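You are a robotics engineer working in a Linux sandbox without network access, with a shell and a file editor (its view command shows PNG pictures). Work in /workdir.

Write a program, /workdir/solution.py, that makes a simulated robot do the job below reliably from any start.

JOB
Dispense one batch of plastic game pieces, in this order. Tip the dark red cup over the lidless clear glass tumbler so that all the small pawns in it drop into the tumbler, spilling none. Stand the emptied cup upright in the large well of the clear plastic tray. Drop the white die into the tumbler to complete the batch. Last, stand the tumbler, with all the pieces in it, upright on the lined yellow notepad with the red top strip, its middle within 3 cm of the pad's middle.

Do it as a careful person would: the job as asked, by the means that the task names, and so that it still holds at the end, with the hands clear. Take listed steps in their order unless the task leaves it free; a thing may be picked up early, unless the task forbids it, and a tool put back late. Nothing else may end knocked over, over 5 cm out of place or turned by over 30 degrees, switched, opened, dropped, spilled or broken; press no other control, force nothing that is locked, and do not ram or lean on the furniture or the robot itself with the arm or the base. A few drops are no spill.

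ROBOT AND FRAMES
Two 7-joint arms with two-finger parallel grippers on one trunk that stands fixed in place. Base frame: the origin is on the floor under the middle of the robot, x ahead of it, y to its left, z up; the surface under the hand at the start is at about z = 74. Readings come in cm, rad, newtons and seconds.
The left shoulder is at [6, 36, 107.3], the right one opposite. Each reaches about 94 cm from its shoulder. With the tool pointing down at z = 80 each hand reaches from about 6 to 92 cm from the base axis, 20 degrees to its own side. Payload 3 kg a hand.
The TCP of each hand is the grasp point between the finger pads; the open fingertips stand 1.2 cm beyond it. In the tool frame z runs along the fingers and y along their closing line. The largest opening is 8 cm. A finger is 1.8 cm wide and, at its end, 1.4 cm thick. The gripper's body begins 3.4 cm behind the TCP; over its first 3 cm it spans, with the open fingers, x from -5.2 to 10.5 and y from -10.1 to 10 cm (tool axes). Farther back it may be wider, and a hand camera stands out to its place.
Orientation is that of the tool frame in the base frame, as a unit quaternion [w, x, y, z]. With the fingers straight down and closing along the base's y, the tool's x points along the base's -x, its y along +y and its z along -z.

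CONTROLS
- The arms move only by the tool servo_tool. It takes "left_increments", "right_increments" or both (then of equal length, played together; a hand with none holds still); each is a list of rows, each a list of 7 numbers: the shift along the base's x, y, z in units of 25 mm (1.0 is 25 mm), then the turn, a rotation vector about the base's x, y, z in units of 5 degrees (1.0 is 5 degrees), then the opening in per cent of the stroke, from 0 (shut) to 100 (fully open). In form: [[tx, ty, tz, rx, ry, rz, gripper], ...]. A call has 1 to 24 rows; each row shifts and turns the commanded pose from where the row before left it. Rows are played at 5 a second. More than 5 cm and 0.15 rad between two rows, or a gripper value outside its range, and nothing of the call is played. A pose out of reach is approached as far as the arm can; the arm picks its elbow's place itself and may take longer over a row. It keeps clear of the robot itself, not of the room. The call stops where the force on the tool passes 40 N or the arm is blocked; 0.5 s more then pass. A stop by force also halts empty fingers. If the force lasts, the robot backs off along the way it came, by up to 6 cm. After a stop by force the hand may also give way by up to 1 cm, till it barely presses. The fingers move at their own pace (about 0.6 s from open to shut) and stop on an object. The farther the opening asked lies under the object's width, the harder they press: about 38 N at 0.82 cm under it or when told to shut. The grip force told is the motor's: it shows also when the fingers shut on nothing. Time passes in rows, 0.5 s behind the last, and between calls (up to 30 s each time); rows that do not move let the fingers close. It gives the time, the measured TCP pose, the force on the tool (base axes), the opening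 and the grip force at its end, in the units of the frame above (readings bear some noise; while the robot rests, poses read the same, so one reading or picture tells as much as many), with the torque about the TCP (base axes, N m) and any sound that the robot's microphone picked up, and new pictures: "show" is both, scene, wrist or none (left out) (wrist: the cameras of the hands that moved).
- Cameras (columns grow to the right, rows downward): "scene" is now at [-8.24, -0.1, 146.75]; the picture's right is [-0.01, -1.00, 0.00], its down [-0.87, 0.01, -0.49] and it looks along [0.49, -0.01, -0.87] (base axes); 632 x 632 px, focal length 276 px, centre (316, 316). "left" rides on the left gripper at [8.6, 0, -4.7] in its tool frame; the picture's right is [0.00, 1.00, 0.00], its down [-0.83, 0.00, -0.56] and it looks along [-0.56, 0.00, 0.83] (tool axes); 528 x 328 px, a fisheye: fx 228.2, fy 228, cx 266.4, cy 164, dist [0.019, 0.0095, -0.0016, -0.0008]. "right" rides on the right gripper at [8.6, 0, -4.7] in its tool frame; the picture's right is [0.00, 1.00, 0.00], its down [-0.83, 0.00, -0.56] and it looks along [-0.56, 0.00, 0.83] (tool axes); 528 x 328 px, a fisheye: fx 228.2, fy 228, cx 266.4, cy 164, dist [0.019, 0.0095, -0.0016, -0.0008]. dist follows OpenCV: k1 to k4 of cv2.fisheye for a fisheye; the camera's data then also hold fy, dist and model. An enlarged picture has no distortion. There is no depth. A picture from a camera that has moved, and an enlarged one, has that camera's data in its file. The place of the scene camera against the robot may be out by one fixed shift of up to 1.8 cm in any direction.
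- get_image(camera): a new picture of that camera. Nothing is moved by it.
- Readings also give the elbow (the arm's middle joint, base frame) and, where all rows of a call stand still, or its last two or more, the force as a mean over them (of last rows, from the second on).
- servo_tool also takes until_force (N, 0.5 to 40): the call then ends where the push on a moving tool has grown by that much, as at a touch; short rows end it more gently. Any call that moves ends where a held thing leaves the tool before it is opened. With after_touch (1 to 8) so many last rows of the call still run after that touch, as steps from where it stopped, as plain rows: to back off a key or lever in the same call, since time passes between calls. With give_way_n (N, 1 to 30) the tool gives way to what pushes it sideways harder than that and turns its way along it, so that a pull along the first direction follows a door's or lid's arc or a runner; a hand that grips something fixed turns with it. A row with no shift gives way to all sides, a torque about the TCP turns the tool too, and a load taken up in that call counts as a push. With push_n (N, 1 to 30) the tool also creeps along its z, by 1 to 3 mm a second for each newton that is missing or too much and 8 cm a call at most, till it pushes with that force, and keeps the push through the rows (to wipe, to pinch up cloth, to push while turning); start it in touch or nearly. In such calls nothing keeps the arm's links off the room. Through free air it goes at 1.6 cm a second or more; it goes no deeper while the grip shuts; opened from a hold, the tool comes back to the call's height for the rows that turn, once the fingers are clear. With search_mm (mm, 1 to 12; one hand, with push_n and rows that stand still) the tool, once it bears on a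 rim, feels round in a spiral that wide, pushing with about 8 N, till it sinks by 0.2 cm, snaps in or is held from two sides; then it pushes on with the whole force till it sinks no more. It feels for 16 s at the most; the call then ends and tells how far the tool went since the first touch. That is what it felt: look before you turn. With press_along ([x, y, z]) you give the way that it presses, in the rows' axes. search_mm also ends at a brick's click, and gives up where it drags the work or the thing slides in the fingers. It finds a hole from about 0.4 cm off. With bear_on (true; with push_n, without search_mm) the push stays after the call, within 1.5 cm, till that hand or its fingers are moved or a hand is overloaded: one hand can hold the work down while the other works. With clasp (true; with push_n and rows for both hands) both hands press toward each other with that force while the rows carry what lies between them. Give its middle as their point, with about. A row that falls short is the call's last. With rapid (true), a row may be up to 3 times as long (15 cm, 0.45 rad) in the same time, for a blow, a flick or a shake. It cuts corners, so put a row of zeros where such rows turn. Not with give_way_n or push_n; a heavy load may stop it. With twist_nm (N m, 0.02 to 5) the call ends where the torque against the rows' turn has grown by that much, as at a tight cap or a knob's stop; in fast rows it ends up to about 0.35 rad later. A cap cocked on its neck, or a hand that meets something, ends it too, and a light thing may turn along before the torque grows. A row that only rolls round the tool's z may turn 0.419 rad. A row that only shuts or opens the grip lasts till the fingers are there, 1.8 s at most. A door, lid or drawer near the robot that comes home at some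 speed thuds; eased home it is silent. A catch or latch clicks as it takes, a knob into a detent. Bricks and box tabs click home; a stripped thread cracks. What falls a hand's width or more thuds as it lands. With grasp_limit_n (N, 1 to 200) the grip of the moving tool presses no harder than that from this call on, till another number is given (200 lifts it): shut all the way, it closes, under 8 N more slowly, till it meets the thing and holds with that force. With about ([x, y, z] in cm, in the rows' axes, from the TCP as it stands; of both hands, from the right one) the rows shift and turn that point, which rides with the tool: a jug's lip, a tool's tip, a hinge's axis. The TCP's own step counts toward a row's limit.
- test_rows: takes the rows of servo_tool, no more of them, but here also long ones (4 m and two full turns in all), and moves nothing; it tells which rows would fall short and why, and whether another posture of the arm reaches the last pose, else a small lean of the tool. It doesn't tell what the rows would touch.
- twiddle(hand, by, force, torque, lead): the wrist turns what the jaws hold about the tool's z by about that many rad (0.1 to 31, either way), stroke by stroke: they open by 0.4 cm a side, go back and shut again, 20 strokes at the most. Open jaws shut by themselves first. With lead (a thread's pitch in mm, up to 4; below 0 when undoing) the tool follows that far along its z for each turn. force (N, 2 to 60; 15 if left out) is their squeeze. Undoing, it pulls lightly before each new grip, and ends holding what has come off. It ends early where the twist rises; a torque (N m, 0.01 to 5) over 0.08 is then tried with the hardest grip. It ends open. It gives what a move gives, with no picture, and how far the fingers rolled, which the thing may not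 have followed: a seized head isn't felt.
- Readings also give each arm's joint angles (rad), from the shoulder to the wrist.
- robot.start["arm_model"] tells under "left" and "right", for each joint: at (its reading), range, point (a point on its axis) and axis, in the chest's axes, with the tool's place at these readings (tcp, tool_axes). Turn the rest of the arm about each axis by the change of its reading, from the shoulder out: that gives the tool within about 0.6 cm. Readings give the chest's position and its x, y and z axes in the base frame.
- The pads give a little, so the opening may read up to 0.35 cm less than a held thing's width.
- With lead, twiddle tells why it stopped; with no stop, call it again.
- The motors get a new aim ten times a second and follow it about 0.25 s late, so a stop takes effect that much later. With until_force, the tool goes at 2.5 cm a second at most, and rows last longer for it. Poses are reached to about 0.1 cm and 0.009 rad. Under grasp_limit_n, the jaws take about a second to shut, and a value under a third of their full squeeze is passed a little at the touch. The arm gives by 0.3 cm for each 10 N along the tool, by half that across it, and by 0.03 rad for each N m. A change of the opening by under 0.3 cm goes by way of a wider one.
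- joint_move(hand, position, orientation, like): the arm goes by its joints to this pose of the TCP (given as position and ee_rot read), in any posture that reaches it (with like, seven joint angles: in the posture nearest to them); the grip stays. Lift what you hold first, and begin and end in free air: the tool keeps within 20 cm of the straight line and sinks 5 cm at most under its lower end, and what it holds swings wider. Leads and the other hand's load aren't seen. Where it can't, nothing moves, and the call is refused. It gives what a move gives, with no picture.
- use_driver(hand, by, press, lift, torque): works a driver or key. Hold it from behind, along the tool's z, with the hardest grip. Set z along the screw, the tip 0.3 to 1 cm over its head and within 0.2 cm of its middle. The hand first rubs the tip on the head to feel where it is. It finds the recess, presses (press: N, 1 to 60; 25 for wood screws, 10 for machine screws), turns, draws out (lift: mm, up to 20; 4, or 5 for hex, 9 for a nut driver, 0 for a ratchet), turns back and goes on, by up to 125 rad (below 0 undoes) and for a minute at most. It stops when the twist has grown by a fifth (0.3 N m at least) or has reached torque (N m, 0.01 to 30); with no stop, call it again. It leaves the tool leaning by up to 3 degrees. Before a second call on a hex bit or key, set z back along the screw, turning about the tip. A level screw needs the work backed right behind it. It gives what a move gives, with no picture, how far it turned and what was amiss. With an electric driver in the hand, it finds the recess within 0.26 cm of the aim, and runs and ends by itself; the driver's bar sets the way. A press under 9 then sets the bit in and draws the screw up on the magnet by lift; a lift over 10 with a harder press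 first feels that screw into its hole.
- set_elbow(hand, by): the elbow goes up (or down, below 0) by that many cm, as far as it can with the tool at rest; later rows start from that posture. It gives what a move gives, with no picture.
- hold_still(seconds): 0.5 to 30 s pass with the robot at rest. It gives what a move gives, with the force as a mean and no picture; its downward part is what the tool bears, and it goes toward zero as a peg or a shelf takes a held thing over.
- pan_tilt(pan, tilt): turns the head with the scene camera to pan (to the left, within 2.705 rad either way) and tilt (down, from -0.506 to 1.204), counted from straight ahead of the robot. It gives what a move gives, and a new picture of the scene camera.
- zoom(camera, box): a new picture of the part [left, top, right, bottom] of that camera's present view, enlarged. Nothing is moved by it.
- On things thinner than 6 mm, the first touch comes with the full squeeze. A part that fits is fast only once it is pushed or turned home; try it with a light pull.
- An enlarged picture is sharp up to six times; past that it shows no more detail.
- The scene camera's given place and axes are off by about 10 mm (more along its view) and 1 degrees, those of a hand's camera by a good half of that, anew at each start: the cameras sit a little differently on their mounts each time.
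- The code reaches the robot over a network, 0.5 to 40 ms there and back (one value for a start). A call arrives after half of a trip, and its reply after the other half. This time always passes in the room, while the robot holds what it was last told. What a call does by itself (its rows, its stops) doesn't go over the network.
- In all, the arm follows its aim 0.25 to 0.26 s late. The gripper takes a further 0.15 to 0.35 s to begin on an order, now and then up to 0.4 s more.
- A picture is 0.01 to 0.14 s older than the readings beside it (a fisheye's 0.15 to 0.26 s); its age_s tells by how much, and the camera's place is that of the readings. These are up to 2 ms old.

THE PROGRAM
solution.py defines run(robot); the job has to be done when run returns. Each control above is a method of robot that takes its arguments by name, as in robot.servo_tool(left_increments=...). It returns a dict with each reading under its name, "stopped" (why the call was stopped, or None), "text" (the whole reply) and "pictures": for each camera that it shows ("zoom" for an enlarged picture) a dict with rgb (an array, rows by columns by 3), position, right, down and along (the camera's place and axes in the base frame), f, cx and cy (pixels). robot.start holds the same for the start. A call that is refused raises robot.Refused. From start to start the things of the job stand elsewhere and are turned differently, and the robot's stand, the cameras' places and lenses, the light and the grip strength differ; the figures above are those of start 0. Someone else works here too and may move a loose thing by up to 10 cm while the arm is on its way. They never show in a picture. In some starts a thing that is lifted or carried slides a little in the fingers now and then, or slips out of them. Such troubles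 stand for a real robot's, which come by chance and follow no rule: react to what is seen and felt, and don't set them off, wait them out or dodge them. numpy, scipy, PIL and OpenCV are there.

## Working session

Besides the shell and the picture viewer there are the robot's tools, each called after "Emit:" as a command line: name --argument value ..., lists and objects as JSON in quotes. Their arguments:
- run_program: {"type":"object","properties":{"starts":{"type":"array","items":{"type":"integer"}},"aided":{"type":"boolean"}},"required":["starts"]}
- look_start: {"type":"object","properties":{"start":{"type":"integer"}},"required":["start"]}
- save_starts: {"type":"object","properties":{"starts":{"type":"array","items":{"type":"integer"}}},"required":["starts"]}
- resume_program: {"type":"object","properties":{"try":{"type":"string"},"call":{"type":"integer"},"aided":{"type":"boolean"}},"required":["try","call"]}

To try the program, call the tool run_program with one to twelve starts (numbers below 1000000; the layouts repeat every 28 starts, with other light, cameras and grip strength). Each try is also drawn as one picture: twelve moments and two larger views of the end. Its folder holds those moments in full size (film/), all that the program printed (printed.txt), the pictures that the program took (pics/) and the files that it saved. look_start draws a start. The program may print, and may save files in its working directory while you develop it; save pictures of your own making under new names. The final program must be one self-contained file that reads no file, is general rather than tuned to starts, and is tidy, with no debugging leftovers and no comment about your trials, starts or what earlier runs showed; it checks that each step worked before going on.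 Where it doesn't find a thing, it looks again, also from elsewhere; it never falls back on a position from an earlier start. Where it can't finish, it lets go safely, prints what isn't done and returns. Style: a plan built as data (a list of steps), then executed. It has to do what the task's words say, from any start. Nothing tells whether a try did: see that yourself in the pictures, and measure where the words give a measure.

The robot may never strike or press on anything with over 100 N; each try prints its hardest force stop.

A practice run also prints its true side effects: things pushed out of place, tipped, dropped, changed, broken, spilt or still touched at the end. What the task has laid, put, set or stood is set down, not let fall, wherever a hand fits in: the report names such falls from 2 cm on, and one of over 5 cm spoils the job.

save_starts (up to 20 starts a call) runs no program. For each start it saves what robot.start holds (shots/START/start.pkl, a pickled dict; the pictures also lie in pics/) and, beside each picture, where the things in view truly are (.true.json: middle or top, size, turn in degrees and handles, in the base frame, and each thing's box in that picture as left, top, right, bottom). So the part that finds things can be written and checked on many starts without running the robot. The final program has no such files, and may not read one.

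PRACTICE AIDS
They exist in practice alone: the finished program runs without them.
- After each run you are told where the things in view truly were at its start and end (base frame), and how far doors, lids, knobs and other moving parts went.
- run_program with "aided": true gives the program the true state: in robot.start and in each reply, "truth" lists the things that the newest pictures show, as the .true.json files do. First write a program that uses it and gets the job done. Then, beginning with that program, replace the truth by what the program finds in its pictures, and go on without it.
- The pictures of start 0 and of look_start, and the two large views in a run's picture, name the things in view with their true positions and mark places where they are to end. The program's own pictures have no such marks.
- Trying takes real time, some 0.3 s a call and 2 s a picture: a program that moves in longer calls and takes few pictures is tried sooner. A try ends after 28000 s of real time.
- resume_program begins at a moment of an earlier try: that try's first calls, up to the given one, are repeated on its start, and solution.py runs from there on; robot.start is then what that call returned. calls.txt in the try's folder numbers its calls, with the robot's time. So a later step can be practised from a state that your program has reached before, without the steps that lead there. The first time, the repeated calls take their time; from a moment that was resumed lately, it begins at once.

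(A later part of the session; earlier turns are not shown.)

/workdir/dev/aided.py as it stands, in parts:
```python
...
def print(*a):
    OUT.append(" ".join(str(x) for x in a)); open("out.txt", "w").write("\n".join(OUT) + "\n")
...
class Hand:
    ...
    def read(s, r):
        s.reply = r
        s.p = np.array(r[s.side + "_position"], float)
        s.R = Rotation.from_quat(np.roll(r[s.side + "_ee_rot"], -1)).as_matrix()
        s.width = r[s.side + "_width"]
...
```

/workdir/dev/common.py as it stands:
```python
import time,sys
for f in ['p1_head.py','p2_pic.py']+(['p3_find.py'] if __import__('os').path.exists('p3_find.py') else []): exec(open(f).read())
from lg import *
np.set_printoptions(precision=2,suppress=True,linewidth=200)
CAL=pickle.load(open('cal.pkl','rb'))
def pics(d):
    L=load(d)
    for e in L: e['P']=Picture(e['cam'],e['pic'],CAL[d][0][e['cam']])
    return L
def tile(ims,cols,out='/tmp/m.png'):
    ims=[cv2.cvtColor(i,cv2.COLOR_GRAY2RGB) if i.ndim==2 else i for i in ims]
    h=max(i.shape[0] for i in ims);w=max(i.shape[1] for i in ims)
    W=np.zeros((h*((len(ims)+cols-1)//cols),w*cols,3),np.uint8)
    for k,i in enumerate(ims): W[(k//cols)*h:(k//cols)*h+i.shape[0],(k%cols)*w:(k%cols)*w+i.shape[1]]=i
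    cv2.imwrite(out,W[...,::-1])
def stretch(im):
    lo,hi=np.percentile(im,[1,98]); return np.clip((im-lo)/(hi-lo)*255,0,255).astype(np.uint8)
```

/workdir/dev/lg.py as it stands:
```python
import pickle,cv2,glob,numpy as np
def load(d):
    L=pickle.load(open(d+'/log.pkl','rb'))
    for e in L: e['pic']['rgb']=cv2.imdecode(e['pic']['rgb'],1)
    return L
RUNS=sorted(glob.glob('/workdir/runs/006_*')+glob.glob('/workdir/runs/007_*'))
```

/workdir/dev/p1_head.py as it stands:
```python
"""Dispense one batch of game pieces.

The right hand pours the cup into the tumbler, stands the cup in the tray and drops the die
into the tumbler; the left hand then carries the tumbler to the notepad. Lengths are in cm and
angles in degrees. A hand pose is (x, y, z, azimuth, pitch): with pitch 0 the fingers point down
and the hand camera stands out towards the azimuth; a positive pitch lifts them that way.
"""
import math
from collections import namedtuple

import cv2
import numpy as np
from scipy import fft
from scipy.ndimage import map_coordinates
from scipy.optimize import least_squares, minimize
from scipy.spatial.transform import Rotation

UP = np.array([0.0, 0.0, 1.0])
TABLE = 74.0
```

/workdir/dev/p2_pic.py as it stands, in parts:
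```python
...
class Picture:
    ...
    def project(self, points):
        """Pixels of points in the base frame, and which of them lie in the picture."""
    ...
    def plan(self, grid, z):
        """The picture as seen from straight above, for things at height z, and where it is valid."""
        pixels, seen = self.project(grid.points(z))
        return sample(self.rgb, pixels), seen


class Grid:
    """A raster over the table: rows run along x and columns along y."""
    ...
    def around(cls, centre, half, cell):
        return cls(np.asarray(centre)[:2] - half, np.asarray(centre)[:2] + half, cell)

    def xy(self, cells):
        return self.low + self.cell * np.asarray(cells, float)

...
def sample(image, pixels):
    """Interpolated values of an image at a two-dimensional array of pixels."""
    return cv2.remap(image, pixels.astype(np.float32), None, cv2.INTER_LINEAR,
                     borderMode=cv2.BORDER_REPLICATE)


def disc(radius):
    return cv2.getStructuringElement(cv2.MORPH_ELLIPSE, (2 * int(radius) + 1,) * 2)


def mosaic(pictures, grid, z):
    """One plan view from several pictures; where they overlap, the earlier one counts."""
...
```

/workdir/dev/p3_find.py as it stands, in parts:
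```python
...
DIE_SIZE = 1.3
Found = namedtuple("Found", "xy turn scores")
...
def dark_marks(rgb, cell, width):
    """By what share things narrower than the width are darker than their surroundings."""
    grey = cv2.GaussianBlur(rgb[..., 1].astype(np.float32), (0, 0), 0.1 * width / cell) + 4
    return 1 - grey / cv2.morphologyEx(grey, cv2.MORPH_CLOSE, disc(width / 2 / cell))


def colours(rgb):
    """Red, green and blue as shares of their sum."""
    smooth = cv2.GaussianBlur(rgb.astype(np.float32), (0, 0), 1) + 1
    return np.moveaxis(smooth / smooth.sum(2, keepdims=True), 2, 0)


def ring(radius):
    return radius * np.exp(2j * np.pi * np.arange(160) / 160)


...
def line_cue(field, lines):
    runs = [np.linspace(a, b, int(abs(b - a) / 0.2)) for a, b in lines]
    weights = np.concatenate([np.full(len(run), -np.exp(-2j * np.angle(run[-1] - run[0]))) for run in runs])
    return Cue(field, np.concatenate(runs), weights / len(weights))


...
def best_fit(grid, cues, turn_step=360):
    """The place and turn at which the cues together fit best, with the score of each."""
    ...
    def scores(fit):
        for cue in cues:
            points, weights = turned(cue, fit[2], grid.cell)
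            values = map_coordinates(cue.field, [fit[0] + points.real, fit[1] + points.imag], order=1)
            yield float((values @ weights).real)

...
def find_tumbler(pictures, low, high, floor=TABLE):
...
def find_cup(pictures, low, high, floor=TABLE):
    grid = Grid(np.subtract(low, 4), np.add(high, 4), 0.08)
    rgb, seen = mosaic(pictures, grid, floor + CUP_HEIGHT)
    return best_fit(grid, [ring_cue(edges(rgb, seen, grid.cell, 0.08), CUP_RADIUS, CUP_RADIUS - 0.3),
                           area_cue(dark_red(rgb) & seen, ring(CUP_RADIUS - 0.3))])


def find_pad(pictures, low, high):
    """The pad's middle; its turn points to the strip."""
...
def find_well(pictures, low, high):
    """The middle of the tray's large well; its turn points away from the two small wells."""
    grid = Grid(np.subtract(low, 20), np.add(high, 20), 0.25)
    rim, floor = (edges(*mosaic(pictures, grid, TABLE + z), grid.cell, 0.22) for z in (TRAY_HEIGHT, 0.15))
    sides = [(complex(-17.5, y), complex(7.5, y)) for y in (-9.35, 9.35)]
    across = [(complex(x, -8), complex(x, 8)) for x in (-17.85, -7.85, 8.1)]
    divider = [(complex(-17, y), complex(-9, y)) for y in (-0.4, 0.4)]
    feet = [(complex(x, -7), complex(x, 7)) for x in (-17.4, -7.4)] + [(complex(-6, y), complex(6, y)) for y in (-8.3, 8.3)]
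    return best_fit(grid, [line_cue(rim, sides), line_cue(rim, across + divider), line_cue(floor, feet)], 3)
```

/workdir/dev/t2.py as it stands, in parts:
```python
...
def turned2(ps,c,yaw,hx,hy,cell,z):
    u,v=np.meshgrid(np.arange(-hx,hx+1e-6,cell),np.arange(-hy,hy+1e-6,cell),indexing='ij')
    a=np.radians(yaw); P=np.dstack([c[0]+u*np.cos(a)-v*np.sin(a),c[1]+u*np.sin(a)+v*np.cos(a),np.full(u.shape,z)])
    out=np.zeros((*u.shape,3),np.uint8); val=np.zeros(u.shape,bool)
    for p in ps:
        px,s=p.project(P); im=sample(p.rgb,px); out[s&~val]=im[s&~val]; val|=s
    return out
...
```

```bash
cd /workdir/dev; python - <<'E'
s=open('p3_find.py').read()
a=s.index('    sides = [(complex(-17.5')
s=s[:a]+'''    sides = [(complex(-17.5, y), complex(7.5, y)) for y in (-9.45, 9.45)]
    walls = [(complex(x, -8), complex(x, 8)) for x in (-17.85, -7.8, 8.2)]
    walls += [(complex(-17, y), complex(-9, y)) for y in (-0.55, 0.55)]
    feet = [(complex(x, -7), complex(x, 7)) for x in (-17.3, -7.25, 7.4)]
    return best_fit(grid, [line_cue(rim, sides), line_cue(rim, walls), line_cue(floor, feet)], 3)


def die_faces(cell):
    """Pictures of the pips of each face, in both ways that it can lie within a quarter turn."""
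    corners = [1 + 1j, -1 - 1j, 1 - 1j, -1 + 1j]
    layouts = [([0], 0.27), (corners, 0.13), ([0, *corners], 0.12)]
    for spin in (1, 1j):
        layouts += [(spin * np.array(pips), 0.12)
                    for pips in (corners[:2], [0, *corners[:2]], [1, -1, *corners])]
    axis = np.arange(-round(0.55 / cell), round(0.55 / cell) + 1) * cell
    plane = axis[:, None] + 1j * axis
    for pips, radius in layouts:
        distance = np.min([np.abs(plane - 0.32 * pip) for pip in pips], axis=0)
        yield np.clip((radius - distance) / 0.1 + 0.5, 0, 1).astype(np.float32)


def find_die(picture, near, reach, floor=TABLE):
    """The die's top face: a pattern of pips, with no more pips beyond it as seen from the camera."""
    cell = 0.04
    grid = Grid.around(near, 1.42 * reach + 2, cell)
    rgb, seen = picture.plan(grid, floor + DIE_SIZE)
    marks = dark_marks(rgb, cell, 0.7) * cv2.erode(seen.astype(np.uint8), disc(0.4 / cell))
    marks = np.clip(marks - 0.1, 0, 0.4)
    away = np.subtract(near, picture.place[:2])
    away *= 1.25 / cell / np.linalg.norm(away)
    beyond = cv2.warpAffine(cv2.blur(marks, (round(0.9 / cell),) * 2),
                            np.array([[1, 0, -away[1]], [0, 1, -away[0]]]), grid.shape)
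    faces, middle, best = list(die_faces(cell)), (grid.shape[0] - 1) / 2, Found(near, 0, [0.0])
    side, half = len(faces[0]), round(reach / cell)
    for turn in range(0, 90, 5):
        offsets = (np.arange(-half - side // 2, half + side // 2 + 1) * np.array([[[1]], [[1j]]]))
        cells = (offsets[0].T + offsets[1]) * np.exp(1j * math.radians(turn)) + middle * (1 + 1j)
        pixels = np.dstack([cells.imag, cells.real])
        square, inner = sample(marks, pixels), np.s_[side // 2:-(side // 2), side // 2:-(side // 2)]
        spread = np.sqrt(cv2.blur(square ** 2, (side, side)) - cv2.blur(square, (side, side)) ** 2 + 0.03 ** 2)
        fit = np.max([cv2.matchTemplate(square, (face - face.mean()) / face.std(), cv2.TM_CCORR)
                      for face in faces], axis=0) / side ** 2 / spread[inner] - 4 * sample(beyond, pixels)[inner]
        if fit.max() > best.scores[0]:
            best = Found(grid.xy(pixels[inner].reshape(-1, 2)[fit.argmax()][::-1]), turn, [float(fit.max())])
    return best


def die_candidates(pictures, low, high, count):
    """Places of small lone clusters of dark marks, the likeliest first."""
    grid = Grid(np.subtract(low, 3), np.add(high, 3), 0.1)
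    rgb, seen = mosaic(pictures, grid, TABLE + DIE_SIZE)
    marks = np.clip(dark_marks(rgb, grid.cell, 0.7) - 0.12, 0, 0.3) * seen
    near, wide = (cv2.GaussianBlur(marks, (0, 0), size / grid.cell) for size in (0.5, 1.5))
    lone = (near - 2.5 * wide) * (cv2.GaussianBlur(colours(rgb)[2], (0, 0), 0.4 / grid.cell) > 0.26)
    cells = np.argwhere((lone == cv2.dilate(lone, disc(1.5 / grid.cell))) & (lone > 0.004))
    return [grid.xy(cell) for cell in sorted(cells, key=lambda cell: -lone[tuple(cell)])[:count]]
'''
open('p3_find.py','w').write(s)
E
cat > t4.py <<'E'
exec(open('common.py').read())
LOW,HIGH=(20,-60),(90,55)
for d in RUNS:
    L=pics(d); T=L[7]['truth']
    tiles=[e['P'] for e in L if e['tag']=='tile']; tiles=[tiles[i] for i in (1,0,2,3,4)]
    out=[d[-4:]]
    for f,n in [(find_cup,'dice cup'),(find_well,'large tray well')]:
        t=time.time(); r=f(tiles,LOW,HIGH); t=time.time()-t
        out+=['|%.2f'%np.linalg.norm(r.xy-T[n]['c'][:2]),np.array(r.scores),'%.0f'%r.turn if f==find_well else '','%.1fs'%t]
    c=die_candidates(tiles,LOW,HIGH,20); die=T['die']['c'][:2]
    out+=['| rank',[i for i,x in enumerate(c) if np.linalg.norm(x-die)<1.5],len(c)]
    for k in (12,28,27):
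        t=time.time();r=find_die(L[k]['P'],die+[0.5,0.3],2.5); t=time.time()-t
        out+=['| %.2f %.0f s%.2f'%(np.linalg.norm(r.xy-die),(r.turn-T['die']['yaw']+45)%90-45,r.scores[0])]
    out+=['in glass %.2f'%find_die(L[33]['P'],T['tumbler']['c'][:2],2.7,75.1).scores[0],'none %.2f'%find_die(L[22]['P'],T['tumbler']['c'][:2],2.7,75.1).scores[0]]
    print(*out,'%.1f'%t,flush=True)
E
python t4.py
```

```text
rt11 |0.08 [0.59 0.99]  1.5s |0.08 [0.61 0.52 0.55] 5 2.1s | rank [6] 20 | 0.04 -1 s0.83 | 0.08 -1 s0.85 | 0.08 -1 s0.86 in glass 0.65 none 0.67 0.1
rt17 |0.03 [0.55 0.98]  1.1s |0.13 [0.63 0.49 0.61] 5 1.4s | rank [1] 20 | 0.03 0 s0.84 | 0.10 0 s0.83 | 0.07 0 s0.71 in glass 0.69 none 0.81 0.1
art2 |0.06 [0.58 0.91]  1.2s |0.20 [0.7  0.45 0.63] 5 1.7s | rank [5] 20 | 0.02 -3 s0.82 | 0.11 2 s0.83 | 0.08 2 s0.80 in glass 0.85 none 0.79 0.1
rt21 |0.04 [0.56 0.94]  1.3s |0.14 [0.65 0.45 0.51] 5 1.9s | rank [6] 20 | 0.06 1 s0.82 | 0.12 1 s0.83 | 0.12 1 s0.70 in glass 0.72 none 0.70 0.1
rt22 |0.01 [0.55 0.95]  1.2s |0.15 [0.64 0.53 0.54] 5 1.5s | rank [4] 20 | 0.08 2 s0.83 | 0.09 2 s0.78 | 0.09 2 s0.81 in glass 0.84 none 0.67 0.1
rt27 |0.02 [0.56 1.  ]  1.2s |0.05 [0.59 0.57 0.44] 5 1.4s | rank [4] 20 | 0.05 0 s0.83 | 0.01 0 s0.84 | 0.01 0 s0.81 in glass 0.71 none 0.80 0.1
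rt29 |0.07 [0.54 0.98]  1.3s |0.11 [0.68 0.46 0.59] 5 1.4s | rank [2] 20 | 0.04 1 s0.84 | 0.01 1 s0.85 | 0.01 1 s0.68 in glass 0.73 none 0.68 0.1
rt31 |0.06 [0.57 0.96]  1.2s |0.23 [0.7  0.47 0.61] 5 1.4s | rank [15] 20 | 0.04 -2 s0.84 | 0.16 -2 s0.84 | 0.98 43 s0.71 in glass 0.60 none 0.81 0.1
rt32 |0.00 [0.56 0.95]  1.2s |0.12 [0.65 0.49 0.51] 5 1.4s | rank [8] 20 | 0.03 0 s0.84 | 0.08 0 s0.85 | 0.06 0 s0.77 in glass 0.63 none 0.79 0.1
rt33 |0.12 [0.56 0.98]  1.2s |0.21 [0.57 0.48 0.52] 5 1.5s | rank [5] 20 | 0.10 3 s0.83 | 0.05 -2 s0.81 | 0.03 3 s0.71 in glass 0.80 none 0.72 0.1
rt34 |0.08 [0.56 0.97]  1.4s |0.16 [0.68 0.53 0.58] 5 2.1s | rank [13] 20 | 0.00 -2 s0.83 | 0.15 3 s0.78 | 0.11 -2 s0.82 in glass 0.78 none 0.64 0.1
rt35 |0.05 [0.55 0.94]  1.5s |0.15 [0.68 0.51 0.61] 5 1.5s | rank [6] 20 | 0.02 0 s0.83 | 0.09 0 s0.81 | 0.09 0 s0.71 in glass 0.64 none 0.82 0.1
rt36 |0.03 [0.55 0.99]  1.2s |0.06 [0.64 0.52 0.58] 5 1.5s | rank [5] 20 | 0.05 3 s0.82 | 0.11 -2 s0.84 | 1.51 33 s0.84 in glass 0.77 none 0.72 0.1
rt37 |0.02 [0.55 0.98]  1.1s |0.09 [0.67 0.5  0.62] 5 1.4s | rank [11] 20 | 0.04 -1 s0.85 | 0.06 -1 s0.84 | 0.05 -1 s0.73 in glass 0.84 none 0.68 0.1
rt38 |0.13 [0.53 0.99]  1.2s |0.08 [0.61 0.53 0.59] 5 1.6s | rank [] 20 | 0.08 -2 s0.83 | 0.07 -2 s0.81 | 1.15 3 s0.67 in glass 0.64 none 0.84 0.1
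rt40 |0.06 [0.56 1.  ]  1.6s |0.12 [0.62 0.55 0.59] 5 2.0s | rank [3] 20 | 0.01 1 s0.82 | 0.11 1 s0.85 | 0.11 1 s0.80 in glass 0.77 none 0.73 0.1
rt41 |0.05 [0.57 0.95]  1.4s |0.08 [0.59 0.53 0.53] 5 1.9s | rank [5] 20 | 0.01 1 s0.84 | 0.09 1 s0.85 | 0.05 1 s0.83 in glass 0.70 none 0.66 0.1
rt42 |0.05 [0.57 0.97]  1.5s |0.18 [0.59 0.45 0.55] 5 1.7s | rank [4] 20 | 0.07 -2 s0.83 | 0.09 -2 s0.85 | 0.08 -2 s0.81 in glass 0.76 none 0.79 0.1
```

```bash
cd /workdir/dev; cat > t6.py <<'E'
exec(open('common.py').read())
LOW,HIGH=(20,-60),(90,55)
ims=[]
for d in [RUNS[i] for i in (7,10,14,0)]:
    L=pics(d); T=L[7]['truth']
    tiles=[e['P'] for e in L if e['tag']=='tile']; tiles=[tiles[i] for i in (1,0,2,3,4)]
    g=Grid(LOW,HIGH,0.15); im=stretch(mosaic(tiles,g,75.3)[0].astype(float))
    for i,c in enumerate(die_candidates(tiles,LOW,HIGH,20)):
        u=tuple(int(v) for v in ((c-g.low)/g.cell)[::-1]); cv2.circle(im,u,12,(255,0,255),1); cv2.putText(im,str(i),(u[0]+10,u[1]),0,0.5,(255,0,0),1)
    ims.append(im)
tile(ims,2)
E
python t6.py
```

```text
(no output)
```

View /tmp/m.png

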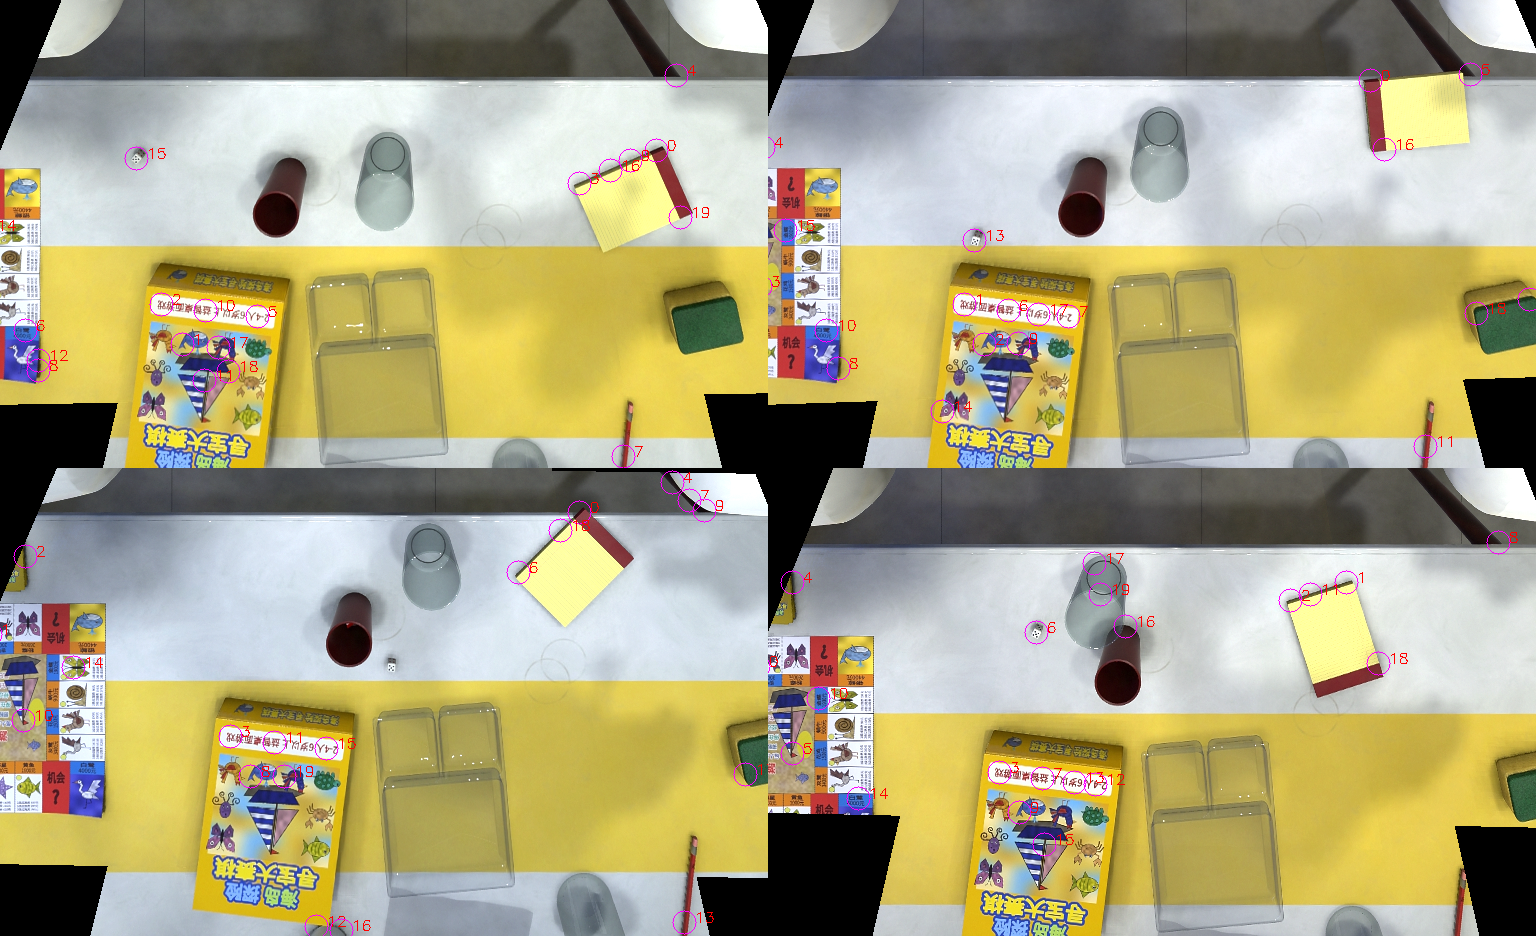

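```bash
cd /workdir/dev; python - <<'E'
s=open('p3_find.py').read()
a=s.index('def find_die(')
s=s[:a]+'''def find_die(picture, near, reach, floor=TABLE):
    """The die's top face: pips on white, with no more pips beyond it as seen from the camera."""
    cell = 0.04
    faces = [(face - face.mean()) / face.std() / face.size for face in die_faces(cell)]
    window = faces[0].shape
    axis = cell * np.arange(-round((reach + 2) / cell), round((reach + 2) / cell) + 1)
    plane = axis[:, None] + 1j * axis
    away = complex(*np.subtract(near, picture.place[:2]))
    best = Found(near, 0, [0.0])
    for turn in range(0, 90, 5):
        spin = np.exp(1j * math.radians(turn))
        spots = complex(*near) + plane * spin
        pixels, seen = picture.project(np.dstack([spots.real, spots.imag, np.full(plane.shape, floor + DIE_SIZE)]))
        rgb = cv2.GaussianBlur(sample(picture.rgb, pixels).astype(np.float32), (0, 0), 0.8) + 2
        white = rgb.min(2)
        mean = cv2.blur(white, window)
        spread = np.sqrt(np.maximum(cv2.blur(white ** 2, window) - mean ** 2, 0) + (0.1 * mean) ** 2)
        pips = np.max([cv2.filter2D(-white, -1, face) for face in faces], axis=0) / spread
        tint = 1 - mean / cv2.blur(rgb[..., 1], window)
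        behind = np.rint(1.25 / cell * np.array([(away / spin).real, (away / spin).imag]) / abs(away))
        marks = cv2.blur(np.clip(dark_marks(rgb, cell, 0.6) - 0.15, 0, 0.4), window)
        fit = (pips - 2 * np.maximum(tint - 0.15, 0) - 4 * np.roll(marks, -behind.astype(int), (0, 1)))
        fit *= seen & (np.abs(plane) <= reach)
        if fit.max() > best.scores[0]:
            spot = spots.flat[fit.argmax()]
            best = Found(np.array([spot.real, spot.imag]), turn, [float(fit.max())])
    return best


def die_candidates(pictures, low, high):
    """Places of small clusters of dark marks that stand alone, the likeliest first."""
    grid = Grid(np.subtract(low, 3), np.add(high, 3), 0.1)
    rgb, seen = mosaic(pictures, grid, TABLE + DIE_SIZE)
    marks = (dark_marks(rgb, grid.cell, 0.8) > 0.22) & seen
    count, labels, boxes, middles = cv2.connectedComponentsWithStats(
        cv2.dilate(marks.astype(np.uint8), disc(0.4 / grid.cell)))
    level = np.log(cv2.GaussianBlur(rgb[..., 1].astype(np.float32), (0, 0), 1) + 8)
    ranked = []
    for label in range(1, count):
        if 1.2 < boxes[label, 2:4].max() * grid.cell < 4.2:
            around = complex(*middles[label][::-1]) + ring(2.6) / grid.cell
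            values = map_coordinates(level, [around.real, around.imag], order=1, mode="nearest")
            clutter = np.abs(values - np.roll(values, 3)).mean()
            ranked.append((clutter / min(boxes[label, 4] * grid.cell ** 2, 3), label))
    return [grid.xy(middles[label][::-1]) for _, label in sorted(ranked)]
'''
open('p3_find.py','w').write(s)
E
cat > t4.py <<'E'
exec(open('common.py').read())
LOW,HIGH=(20,-60),(90,55)
for d in RUNS:
    L=pics(d); T=L[7]['truth']
    tiles=[e['P'] for e in L if e['tag']=='tile']; tiles=[tiles[i] for i in (1,0,2,3,4)]
    out=[d[-4:]]
    c=die_candidates(tiles,LOW,HIGH); die=T['die']['c'][:2]
    rank=[i for i,x in enumerate(c) if np.linalg.norm(x-die)<1.5]
    sc=[max(find_die(p,x,1.5).scores[0] for p in tiles if p.project([*x,75])[1]) for x in c[:8]]
    out+=['| rank',rank,len(c),np.array(sc)]
    for k in (12,28):
        t=time.time();r=find_die(L[k]['P'],die+[0.5,0.3],2.5); t=time.time()-t
        out+=['| %.2f %.0f s%.2f'%(np.linalg.norm(r.xy-die),(r.turn-T['die']['yaw']+45)%90-45,r.scores[0])]
    out+=['in glass %.2f'%find_die(L[33]['P'],T['tumbler']['c'][:2],2.9,75.1).scores[0],'none %.2f'%find_die(L[22]['P'],T['tumbler']['c'][:2],2.9,75.1).scores[0]]
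    print(*out,'%.1f'%t,flush=True)
E
python t4.py
```

```text
rt11 | rank [0] 43 [0.8  0.   0.   0.   0.24 0.   0.   0.44] | 0.04 -1 s0.82 | 0.09 -1 s0.81 in glass 0.67 none 0.54 0.6
rt17 | rank [0] 57 [0.75 0.5  0.22 0.51 0.04 0.   0.   0.57] | 0.05 0 s0.80 | 0.09 0 s0.81 in glass 0.53 none 0.52 0.6
art2 | rank [0] 43 [0.71 0.1  0.41 0.34 0.34 0.   0.   0.  ] | 0.03 2 s0.80 | 0.11 2 s0.82 in glass 0.81 none 0.54 0.5
rt21 | rank [0] 37 [0.74 0.   0.19 0.09 0.   0.26 0.   0.  ] | 0.05 1 s0.82 | 0.14 1 s0.81 in glass 0.55 none 0.58 0.7
rt22 | rank [3] 37 [0.1  0.   0.   0.77 0.26 0.53 0.   0.  ] | 0.07 -3 s0.79 | 0.09 -3 s0.71 in glass 0.80 none 0.60 0.5
rt27 | rank [0] 39 [0.77 0.   0.54 0.51 0.   0.35 0.22 0.18] | 0.05 0 s0.79 | 0.02 0 s0.80 in glass 0.72 none 0.57 0.4
rt29 | rank [0] 41 [0.76 0.12 0.   0.5  0.55 0.46 0.   0.02] | 0.06 1 s0.82 | 0.03 1 s0.78 in glass 0.54 none 0.50 0.7
rt31 | rank [0] 54 [0.73 0.26 0.   0.   0.   0.09 0.53 0.21] | 0.05 -2 s0.82 | 0.18 -2 s0.82 in glass 0.49 none 0.54 0.5
rt32 | rank [0] 32 [0.77 0.   0.   0.   0.07 0.   0.35 0.22] | 0.03 0 s0.82 | 0.09 0 s0.81 in glass 0.56 none 0.52 0.7
rt33 | rank [0] 34 [0.78 0.   0.56 0.16 0.59 0.   0.58 0.  ] | 0.08 -2 s0.80 | 0.05 3 s0.77 in glass 0.54 none 0.51 0.7
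rt34 | rank [0] 46 [0.68 0.23 0.   0.17 0.   0.   0.   0.  ] | 0.01 -2 s0.75 | 0.13 -2 s0.64 in glass 0.66 none 0.61 0.5
rt35 | rank [0] 43 [0.75 0.13 0.   0.   0.05 0.34 0.22 0.33] | 0.01 0 s0.81 | 0.10 0 s0.72 in glass 0.57 none 0.57 0.5
rt36 | rank [0] 56 [0.77 0.17 0.   0.35 0.   0.17 0.   0.23] | 0.04 -2 s0.81 | 0.13 3 s0.80 in glass 0.70 none 0.60 0.5
rt37 | rank [0] 63 [0.76 0.   0.5  0.   0.13 0.54 0.01 0.  ] | 0.04 -1 s0.80 | 0.06 -1 s0.80 in glass 0.80 none 0.51 0.5
rt38 | rank [0] 41 [0.8  0.   0.53 0.   0.58 0.   0.52 0.35] | 0.07 3 s0.80 | 0.10 -2 s0.75 in glass 0.73 none 0.68 0.5
rt40 | rank [0] 48 [0.77 0.22 0.   0.53 0.17 0.   0.53 0.  ] | 0.03 1 s0.79 | 0.14 1 s0.71 in glass 0.71 none 0.61 0.4
rt41 | rank [0] 34 [0.82 0.   0.   0.   0.   0.36 0.28 0.38] | 0.02 1 s0.81 | 0.05 1 s0.69 in glass 0.70 none 0.56 0.5
rt42 | rank [0] 32 [0.8  0.53 0.49 0.   0.59 0.   0.1  0.34] | 0.08 3 s0.79 | 0.10 -2 s0.75 in glass 0.57 none 0.55 0.6
```

```bash
cd /workdir/dev; cat > t7.py <<'E'
exec(open('common.py').read())
exec(open('t2.py').read().split('\n',1)[1].split('ims=[]')[0])
acc=[];ims=[]
for d in RUNS:
    L=pics(d); T=L[7]['truth']
    r=find_die(L[12]['P'],T['die']['c'][:2],1)
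    acc.append(turned2([L[12]['P']],r.xy,T['die']['yaw'],1,1,0.01,75.3).astype(float))
    r=find_die(L[33]['P'],T['tumbler']['c'][:2],2.9,75.1)
    im=stretch(turned2([L[33]['P']],L[33]['truth']['die']['c'],L[33]['truth']['die']['yaw'],1,1,0.01,L[33]['truth']['die']['c'][2]+0.65).astype(float))
    cv2.putText(im,'%.2f %.1f z%.1f'%(r.scores[0],np.linalg.norm(r.xy-L[33]['truth']['die']['c'][:2]),L[33]['truth']['die']['c'][2]),(2,14),0,0.5,(255,0,255),1); ims.append(im)
m=np.mean(acc,0); g=m.min(2)
n,lab,st,ce=cv2.connectedComponentsWithStats((g<(g[100,100]+g[100,70])/2).astype(np.uint8))
print([(np.round((c-100)/100,3),round((s[4]/np.pi)**.5/100,3)) for c,s in zip(ce,st)][1:]); print(m[100,100],m[100,70])
tile([stretch(m)]+ims,7)
E
python t7.py
```

```text
[(array([-0.29, -0.29]), np.float64(0.12)), (array([ 0.28, -0.28]), np.float64(0.12)), (array([-0.01, -0.  ]), np.float64(0.12)), (array([-0.29,  0.28]), np.float64(0.12)), (array([0.28, 0.28]), np.float64(0.12))]
[13.33 16.44 44.11] [130.06 136.28 134.61]
```

View /tmp/m.png

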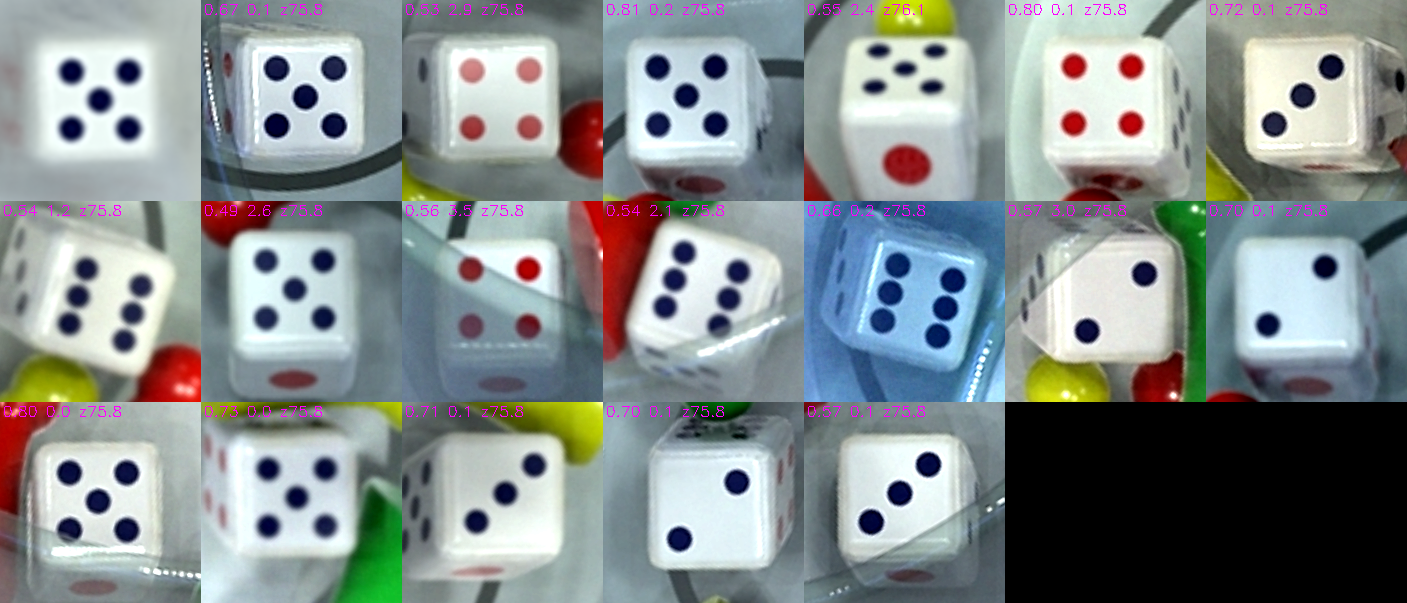

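```bash
cd /workdir/dev; python - <<'E'
s=open('p3_find.py').read()
s=s.replace("([0], 0.27), (corners, 0.13), ([0, *corners], 0.12)]","([0], 0.24), (corners, 0.12), ([0, *corners], 0.12)]")
s=s.replace("round(0.55 / cell)","round(0.48 / cell)").replace("plane - 0.32 * pip","plane - 0.285 * pip")
s=s.replace("fit = (pips - 2 * np.maximum(tint - 0.15, 0) - 4 * np.roll(marks, -behind.astype(int), (0, 1)))","fit = pips - 2 * np.maximum(tint - 0.2, 0) - np.minimum(6 * np.roll(marks, -behind.astype(int), (0, 1)), 0.1)")
s=s.replace("(0.1 * mean) ** 2","(0.06 * mean) ** 2")
open('p3_find.py','w').write(s)
E
python t4.py
```

```text
rt11 | rank [0] 43 [0.95 0.   0.08 0.01 0.37 0.   0.03 0.45] | 0.04 -1 s0.97 | 0.09 -1 s0.96 in glass 0.85 none 0.66 0.5
rt17 | rank [0] 57 [0.93 0.59 0.48 0.6  0.24 0.   0.   0.68] | 0.05 0 s0.95 | 0.09 0 s0.95 in glass 0.71 none 0.64 0.5
art2 | rank [0] 43 [0.91 0.41 0.52 0.45 0.43 0.   0.12 0.  ] | 0.03 2 s0.95 | 0.11 2 s0.96 in glass 0.96 none 0.66 0.5
rt21 | rank [0] 37 [0.93 0.1  0.45 0.38 0.   0.34 0.21 0.04] | 0.05 1 s0.97 | 0.14 1 s0.97 in glass 0.72 none 0.60 0.4
rt22 | rank [3] 37 [0.41 0.02 0.06 0.94 0.43 0.66 0.   0.13] | 0.07 -3 s0.94 | 0.09 -3 s0.86 in glass 0.96 none 0.65 0.4
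rt27 | rank [0] 39 [0.95 0.   0.63 0.61 0.03 0.37 0.28 0.29] | 0.05 0 s0.96 | 0.02 0 s0.97 in glass 0.86 none 0.68 0.4
rt29 | rank [0] 41 [0.95 0.4  0.01 0.58 0.66 0.54 0.03 0.3 ] | 0.06 1 s0.96 | 0.03 1 s0.95 in glass 0.84 none 0.58 0.5
rt31 | rank [0] 54 [0.91 0.47 0.26 0.05 0.   0.25 0.6  0.35] | 0.05 -2 s0.97 | 0.18 -2 s0.95 in glass 0.82 none 0.61 0.4
rt32 | rank [0] 32 [0.95 0.1  0.09 0.1  0.36 0.03 0.37 0.36] | 0.03 0 s0.97 | 0.09 0 s0.96 in glass 0.65 none 0.64 0.4
rt33 | rank [0] 34 [0.95 0.04 0.65 0.22 0.66 0.01 0.64 0.  ] | 0.08 -2 s0.95 | 0.05 3 s0.92 in glass 0.82 none 0.63 0.6
rt34 | rank [0] 46 [0.91 0.41 0.11 0.2  0.08 0.   0.04 0.19] | 0.01 -2 s0.95 | 0.16 -2 s0.83 in glass 0.90 none 0.64 0.6
rt35 | rank [0] 43 [0.93 0.4  0.02 0.   0.31 0.46 0.37 0.35] | 0.01 0 s0.96 | 0.10 0 s0.93 in glass 0.84 none 0.66 0.4
rt36 | rank [0] 56 [0.93 0.35 0.19 0.36 0.11 0.31 0.07 0.3 ] | 0.04 -2 s0.96 | 0.13 3 s0.94 in glass 0.91 none 0.61 0.4
rt37 | rank [0] 63 [0.94 0.   0.6  0.   0.4  0.65 0.21 0.04] | 0.04 -1 s0.96 | 0.06 -1 s0.95 in glass 0.94 none 0.63 0.5
rt38 | rank [0] 41 [0.95 0.17 0.62 0.09 0.65 0.15 0.6  0.36] | 0.07 3 s0.95 | 0.06 -2 s0.92 in glass 0.86 none 0.66 0.4
rt40 | rank [0] 48 [0.93 0.38 0.05 0.61 0.39 0.05 0.63 0.17] | 0.03 1 s0.94 | 0.14 1 s0.85 in glass 0.87 none 0.64 0.4
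rt41 | rank [0] 34 [0.95 0.09 0.11 0.08 0.17 0.39 0.4  0.45] | 0.02 1 s0.95 | 0.05 1 s0.83 in glass 0.84 none 0.66 0.4
rt42 | rank [0] 32 [0.95 0.65 0.57 0.09 0.68 0.12 0.4  0.37] | 0.08 3 s0.94 | 0.09 3 s0.89 in glass 0.84 none 0.66 0.4
```

```bash
cd /workdir/dev; cat > t8.py <<'E'
exec(open('common.py').read())
res={}
def rec(k,r,c): res.setdefault(k,[]).append([np.linalg.norm(r.xy-c[:2]),sum(r.scores),*r.scores])
for d in RUNS:
    L=pics(d)
    tiles=[e['P'] for e in L if e['tag']=='tile']; tiles=[tiles[i] for i in (1,0,2,3,4)]
    for k in (20,22,26,31,32,35,36,39,40):
        c=L[k]['truth']['tumbler']['c']; fl=74.8 if k>38 else 74
        rec(('tumbler',k),find_tumbler([L[k]['P']],c[:2]-9,c[:2]+11,fl),c)
    for k in (17,18,25,34):
        c=L[k]['truth']['dice cup']['c']; fl=74.4 if k>20 else 74
        rec(('cup',k),find_cup([L[k]['P']],c[:2]-9,c[:2]+11,fl),c)
    for k in (34,37,38,39):
        c=L[k]['truth']['notepad']['c']
        rec(('pad',k),find_pad([L[k]['P']],c[:2]-9,c[:2]+11),c)
    for k in (15,22,23,25,26):
        c=L[k]['truth']['large tray well']['c']
        rec(('well',k),find_well([L[k]['P']],c[:2]-9,c[:2]+11),c)
    c=L[7]['truth']['tumbler']['c']
    rec(('F tumbler far',0),find_tumbler(tiles,(62,-55),(100,55)),c)
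    rec(('F tumbler right',0),find_tumbler(tiles,(20,-60),(62,c[1]-9)),c)
    rec(('F tumbler wrist',0),find_tumbler([L[27]['P']],L[27]['truth']['die']['c'][:2]-10,L[27]['truth']['die']['c'][:2]+(10,-3)),c)
    rec(('F tumbler wrist2',0),find_tumbler([L[17]['P']],L[17]['truth']['dice cup']['c'][:2]-10,L[17]['truth']['dice cup']['c'][:2]+(10,1)),c)
    rec(('F cup far',0),find_cup(tiles,(62,-55),(100,55)),c)
    rec(('F cup left',0),find_cup(tiles,(20,5),(70,55)),c)
    rec(('F pad',0),find_pad(tiles,(20,-55),(90,-8)),c)
    rec(('F well',0),find_well(tiles,(50,-55),(90,-25)),c)
for k,v in res.items():
    v=np.array(v); print(k,'err med %.2f max %.2f n>0.6: %d'%(np.median(v[:,0]),v[:,0].max(),(v[:,0]>0.6).sum()),'min',v[:,1:].min(0),'max',v[:,1:].max(0), 'bad sums',v[v[:,0]>0.6,1].max() if (v[:,0]>0.6).any() else '')
E
python t8.py
```

```text
('tumbler', 20) err med 0.12 max 0.20 n>0.6: 0 min [1.18 0.38 0.3  0.43] max [1.51 0.61 0.61 0.49] bad sums 
('tumbler', 22) err med 0.08 max 0.19 n>0.6: 0 min [0.94 0.38 0.22 0.29] max [1.41 0.63 0.53 0.43] bad sums 
('tumbler', 26) err med 0.07 max 0.16 n>0.6: 0 min [0.92 0.35 0.36 0.1 ] max [1.31 0.64 0.52 0.32] bad sums 
('tumbler', 31) err med 0.07 max 0.12 n>0.6: 0 min [0.67 0.23 0.26 0.12] max [1.22 0.51 0.41 0.34] bad sums 
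('tumbler', 32) err med 0.06 max 0.12 n>0.6: 0 min [0.89 0.35 0.3  0.11] max [1.24 0.63 0.43 0.33] bad sums 
('tumbler', 35) err med 0.05 max 0.11 n>0.6: 0 min [0.64 0.38 0.12 0.09] max [1.15 0.59 0.44 0.25] bad sums 
('tumbler', 36) err med 0.07 max 0.29 n>0.6: 0 min [0.35 0.06 0.11 0.03] max [0.76 0.27 0.42 0.22] bad sums 
('tumbler', 39) err med 0.07 max 0.24 n>0.6: 0 min [ 0.82  0.38  0.41 -0.03] max [0.98 0.51 0.48 0.04] bad sums 
('tumbler', 40) err med 0.08 max 0.19 n>0.6: 0 min [ 0.53  0.13  0.38 -0.02] max [0.67 0.24 0.47 0.05] bad sums 
('cup', 17) err med 0.09 max 0.17 n>0.6: 0 min [1.15 0.41 0.71] max [1.5  0.52 0.99] bad sums 
('cup', 18) err med 0.08 max 0.18 n>0.6: 0 min [1.11 0.36 0.75] max [1.52 0.52 1.  ] bad sums 
('cup', 25) err med 0.07 max 0.16 n>0.6: 0 min [1.33 0.52 0.82] max [1.65 0.65 1.  ] bad sums 
('cup', 34) err med 0.66 max 0.84 n>0.6: 11 min [0.96 0.27 0.6 ] max [1.32 0.52 0.87] bad sums 1.1330650797730186
('pad', 34) err med 0.10 max 0.20 n>0.6: 0 min [2.16 0.58 0.93 0.53] max [2.43 0.71 1.   0.84] bad sums 
('pad', 37) err med 1.17 max 22.15 n>0.6: 9 min [0. 0. 0. 0.] max [2.57 0.72 0.99 0.9 ] bad sums 1.3433508490203143
('pad', 38) err med 0.05 max 12.69 n>0.6: 1 min [1.19 0.2  0.33 0.  ] max [2.14 0.6  0.98 0.79] bad sums 1.6541011278577422
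('pad', 39) err med 0.06 max 12.68 n>0.6: 1 min [1.04 0.25 0.42 0.05] max [2.12 0.7  0.98 0.73] bad sums 1.597798312489319
('well', 15) err med 17.31 max 25.96 n>0.6: 14 min [ 0.69  0.31  0.01 -0.01] max [1.11 0.89 0.38 0.35] bad sums 0.9755606965561666
('well', 22) err med 26.36 max 38.50 n>0.6: 18 min [ 0.   -0.02  0.    0.  ] max [0.74 0.48 0.31 0.37] bad sums 0.7366590735606975
('well', 23) err med 25.57 max 31.41 n>0.6: 18 min [ 0.08  0.06 -0.04  0.03] max [0.85 0.79 0.1  0.24] bad sums 0.8507849365241961
('well', 25) err med 13.69 max 13.96 n>0.6: 18 min [0.63 0.16 0.03 0.12] max [0.82 0.4  0.37 0.34] bad sums 0.8217388854148425
('well', 26) err med 0.12 max 0.23 n>0.6: 0 min [1.33 0.51 0.26 0.4 ] max [1.58 0.68 0.42 0.59] bad sums 
('F tumbler far', 0) err med 63.06 max 74.39 n>0.6: 18 min [ 0.08 -0.02  0.01 -0.01] max [0.58 0.28 0.53 0.06] bad sums 0.5829513346750017
('F tumbler right', 0) err med 22.01 max 45.47 n>0.6: 18 min [ 0.27 -0.05  0.03 -0.06] max [0.69 0.27 0.66 0.09] bad sums 0.6871426317495974
('F tumbler wrist', 0) err med 34.11 max 65.30 n>0.6: 18 min [ 0.22 -0.02  0.06 -0.  ] max [0.5  0.25 0.43 0.16] bad sums 0.4950127603235337
('F tumbler wrist2', 0) err med 18.25 max 32.77 n>0.6: 16 min [ 0.44  0.01  0.1  -0.01] max [1.28 0.45 0.34 0.49] bad sums 0.5475400014523079
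('F cup far', 0) err med 56.74 max 63.71 n>0.6: 18 min [1.26 0.3  0.93] max [1.33 0.37 0.97] bad sums 1.333161115284708
('F cup left', 0) err med 21.75 max 40.64 n>0.6: 18 min [0.47 0.09 0.25] max [0.57 0.28 0.4 ] bad sums 0.571894406013632
('F pad', 0) err med 62.89 max 86.28 n>0.6: 18 min [1.03 0.04 0.08 0.  ] max [1.58 0.42 1.   0.91] bad sums 1.5797405970781726
('F well', 0) err med 47.57 max 58.09 n>0.6: 18 min [1.01 0.41 0.12 0.29] max [1.14 0.55 0.28 0.45] bad sums 1.1417937424774545
```

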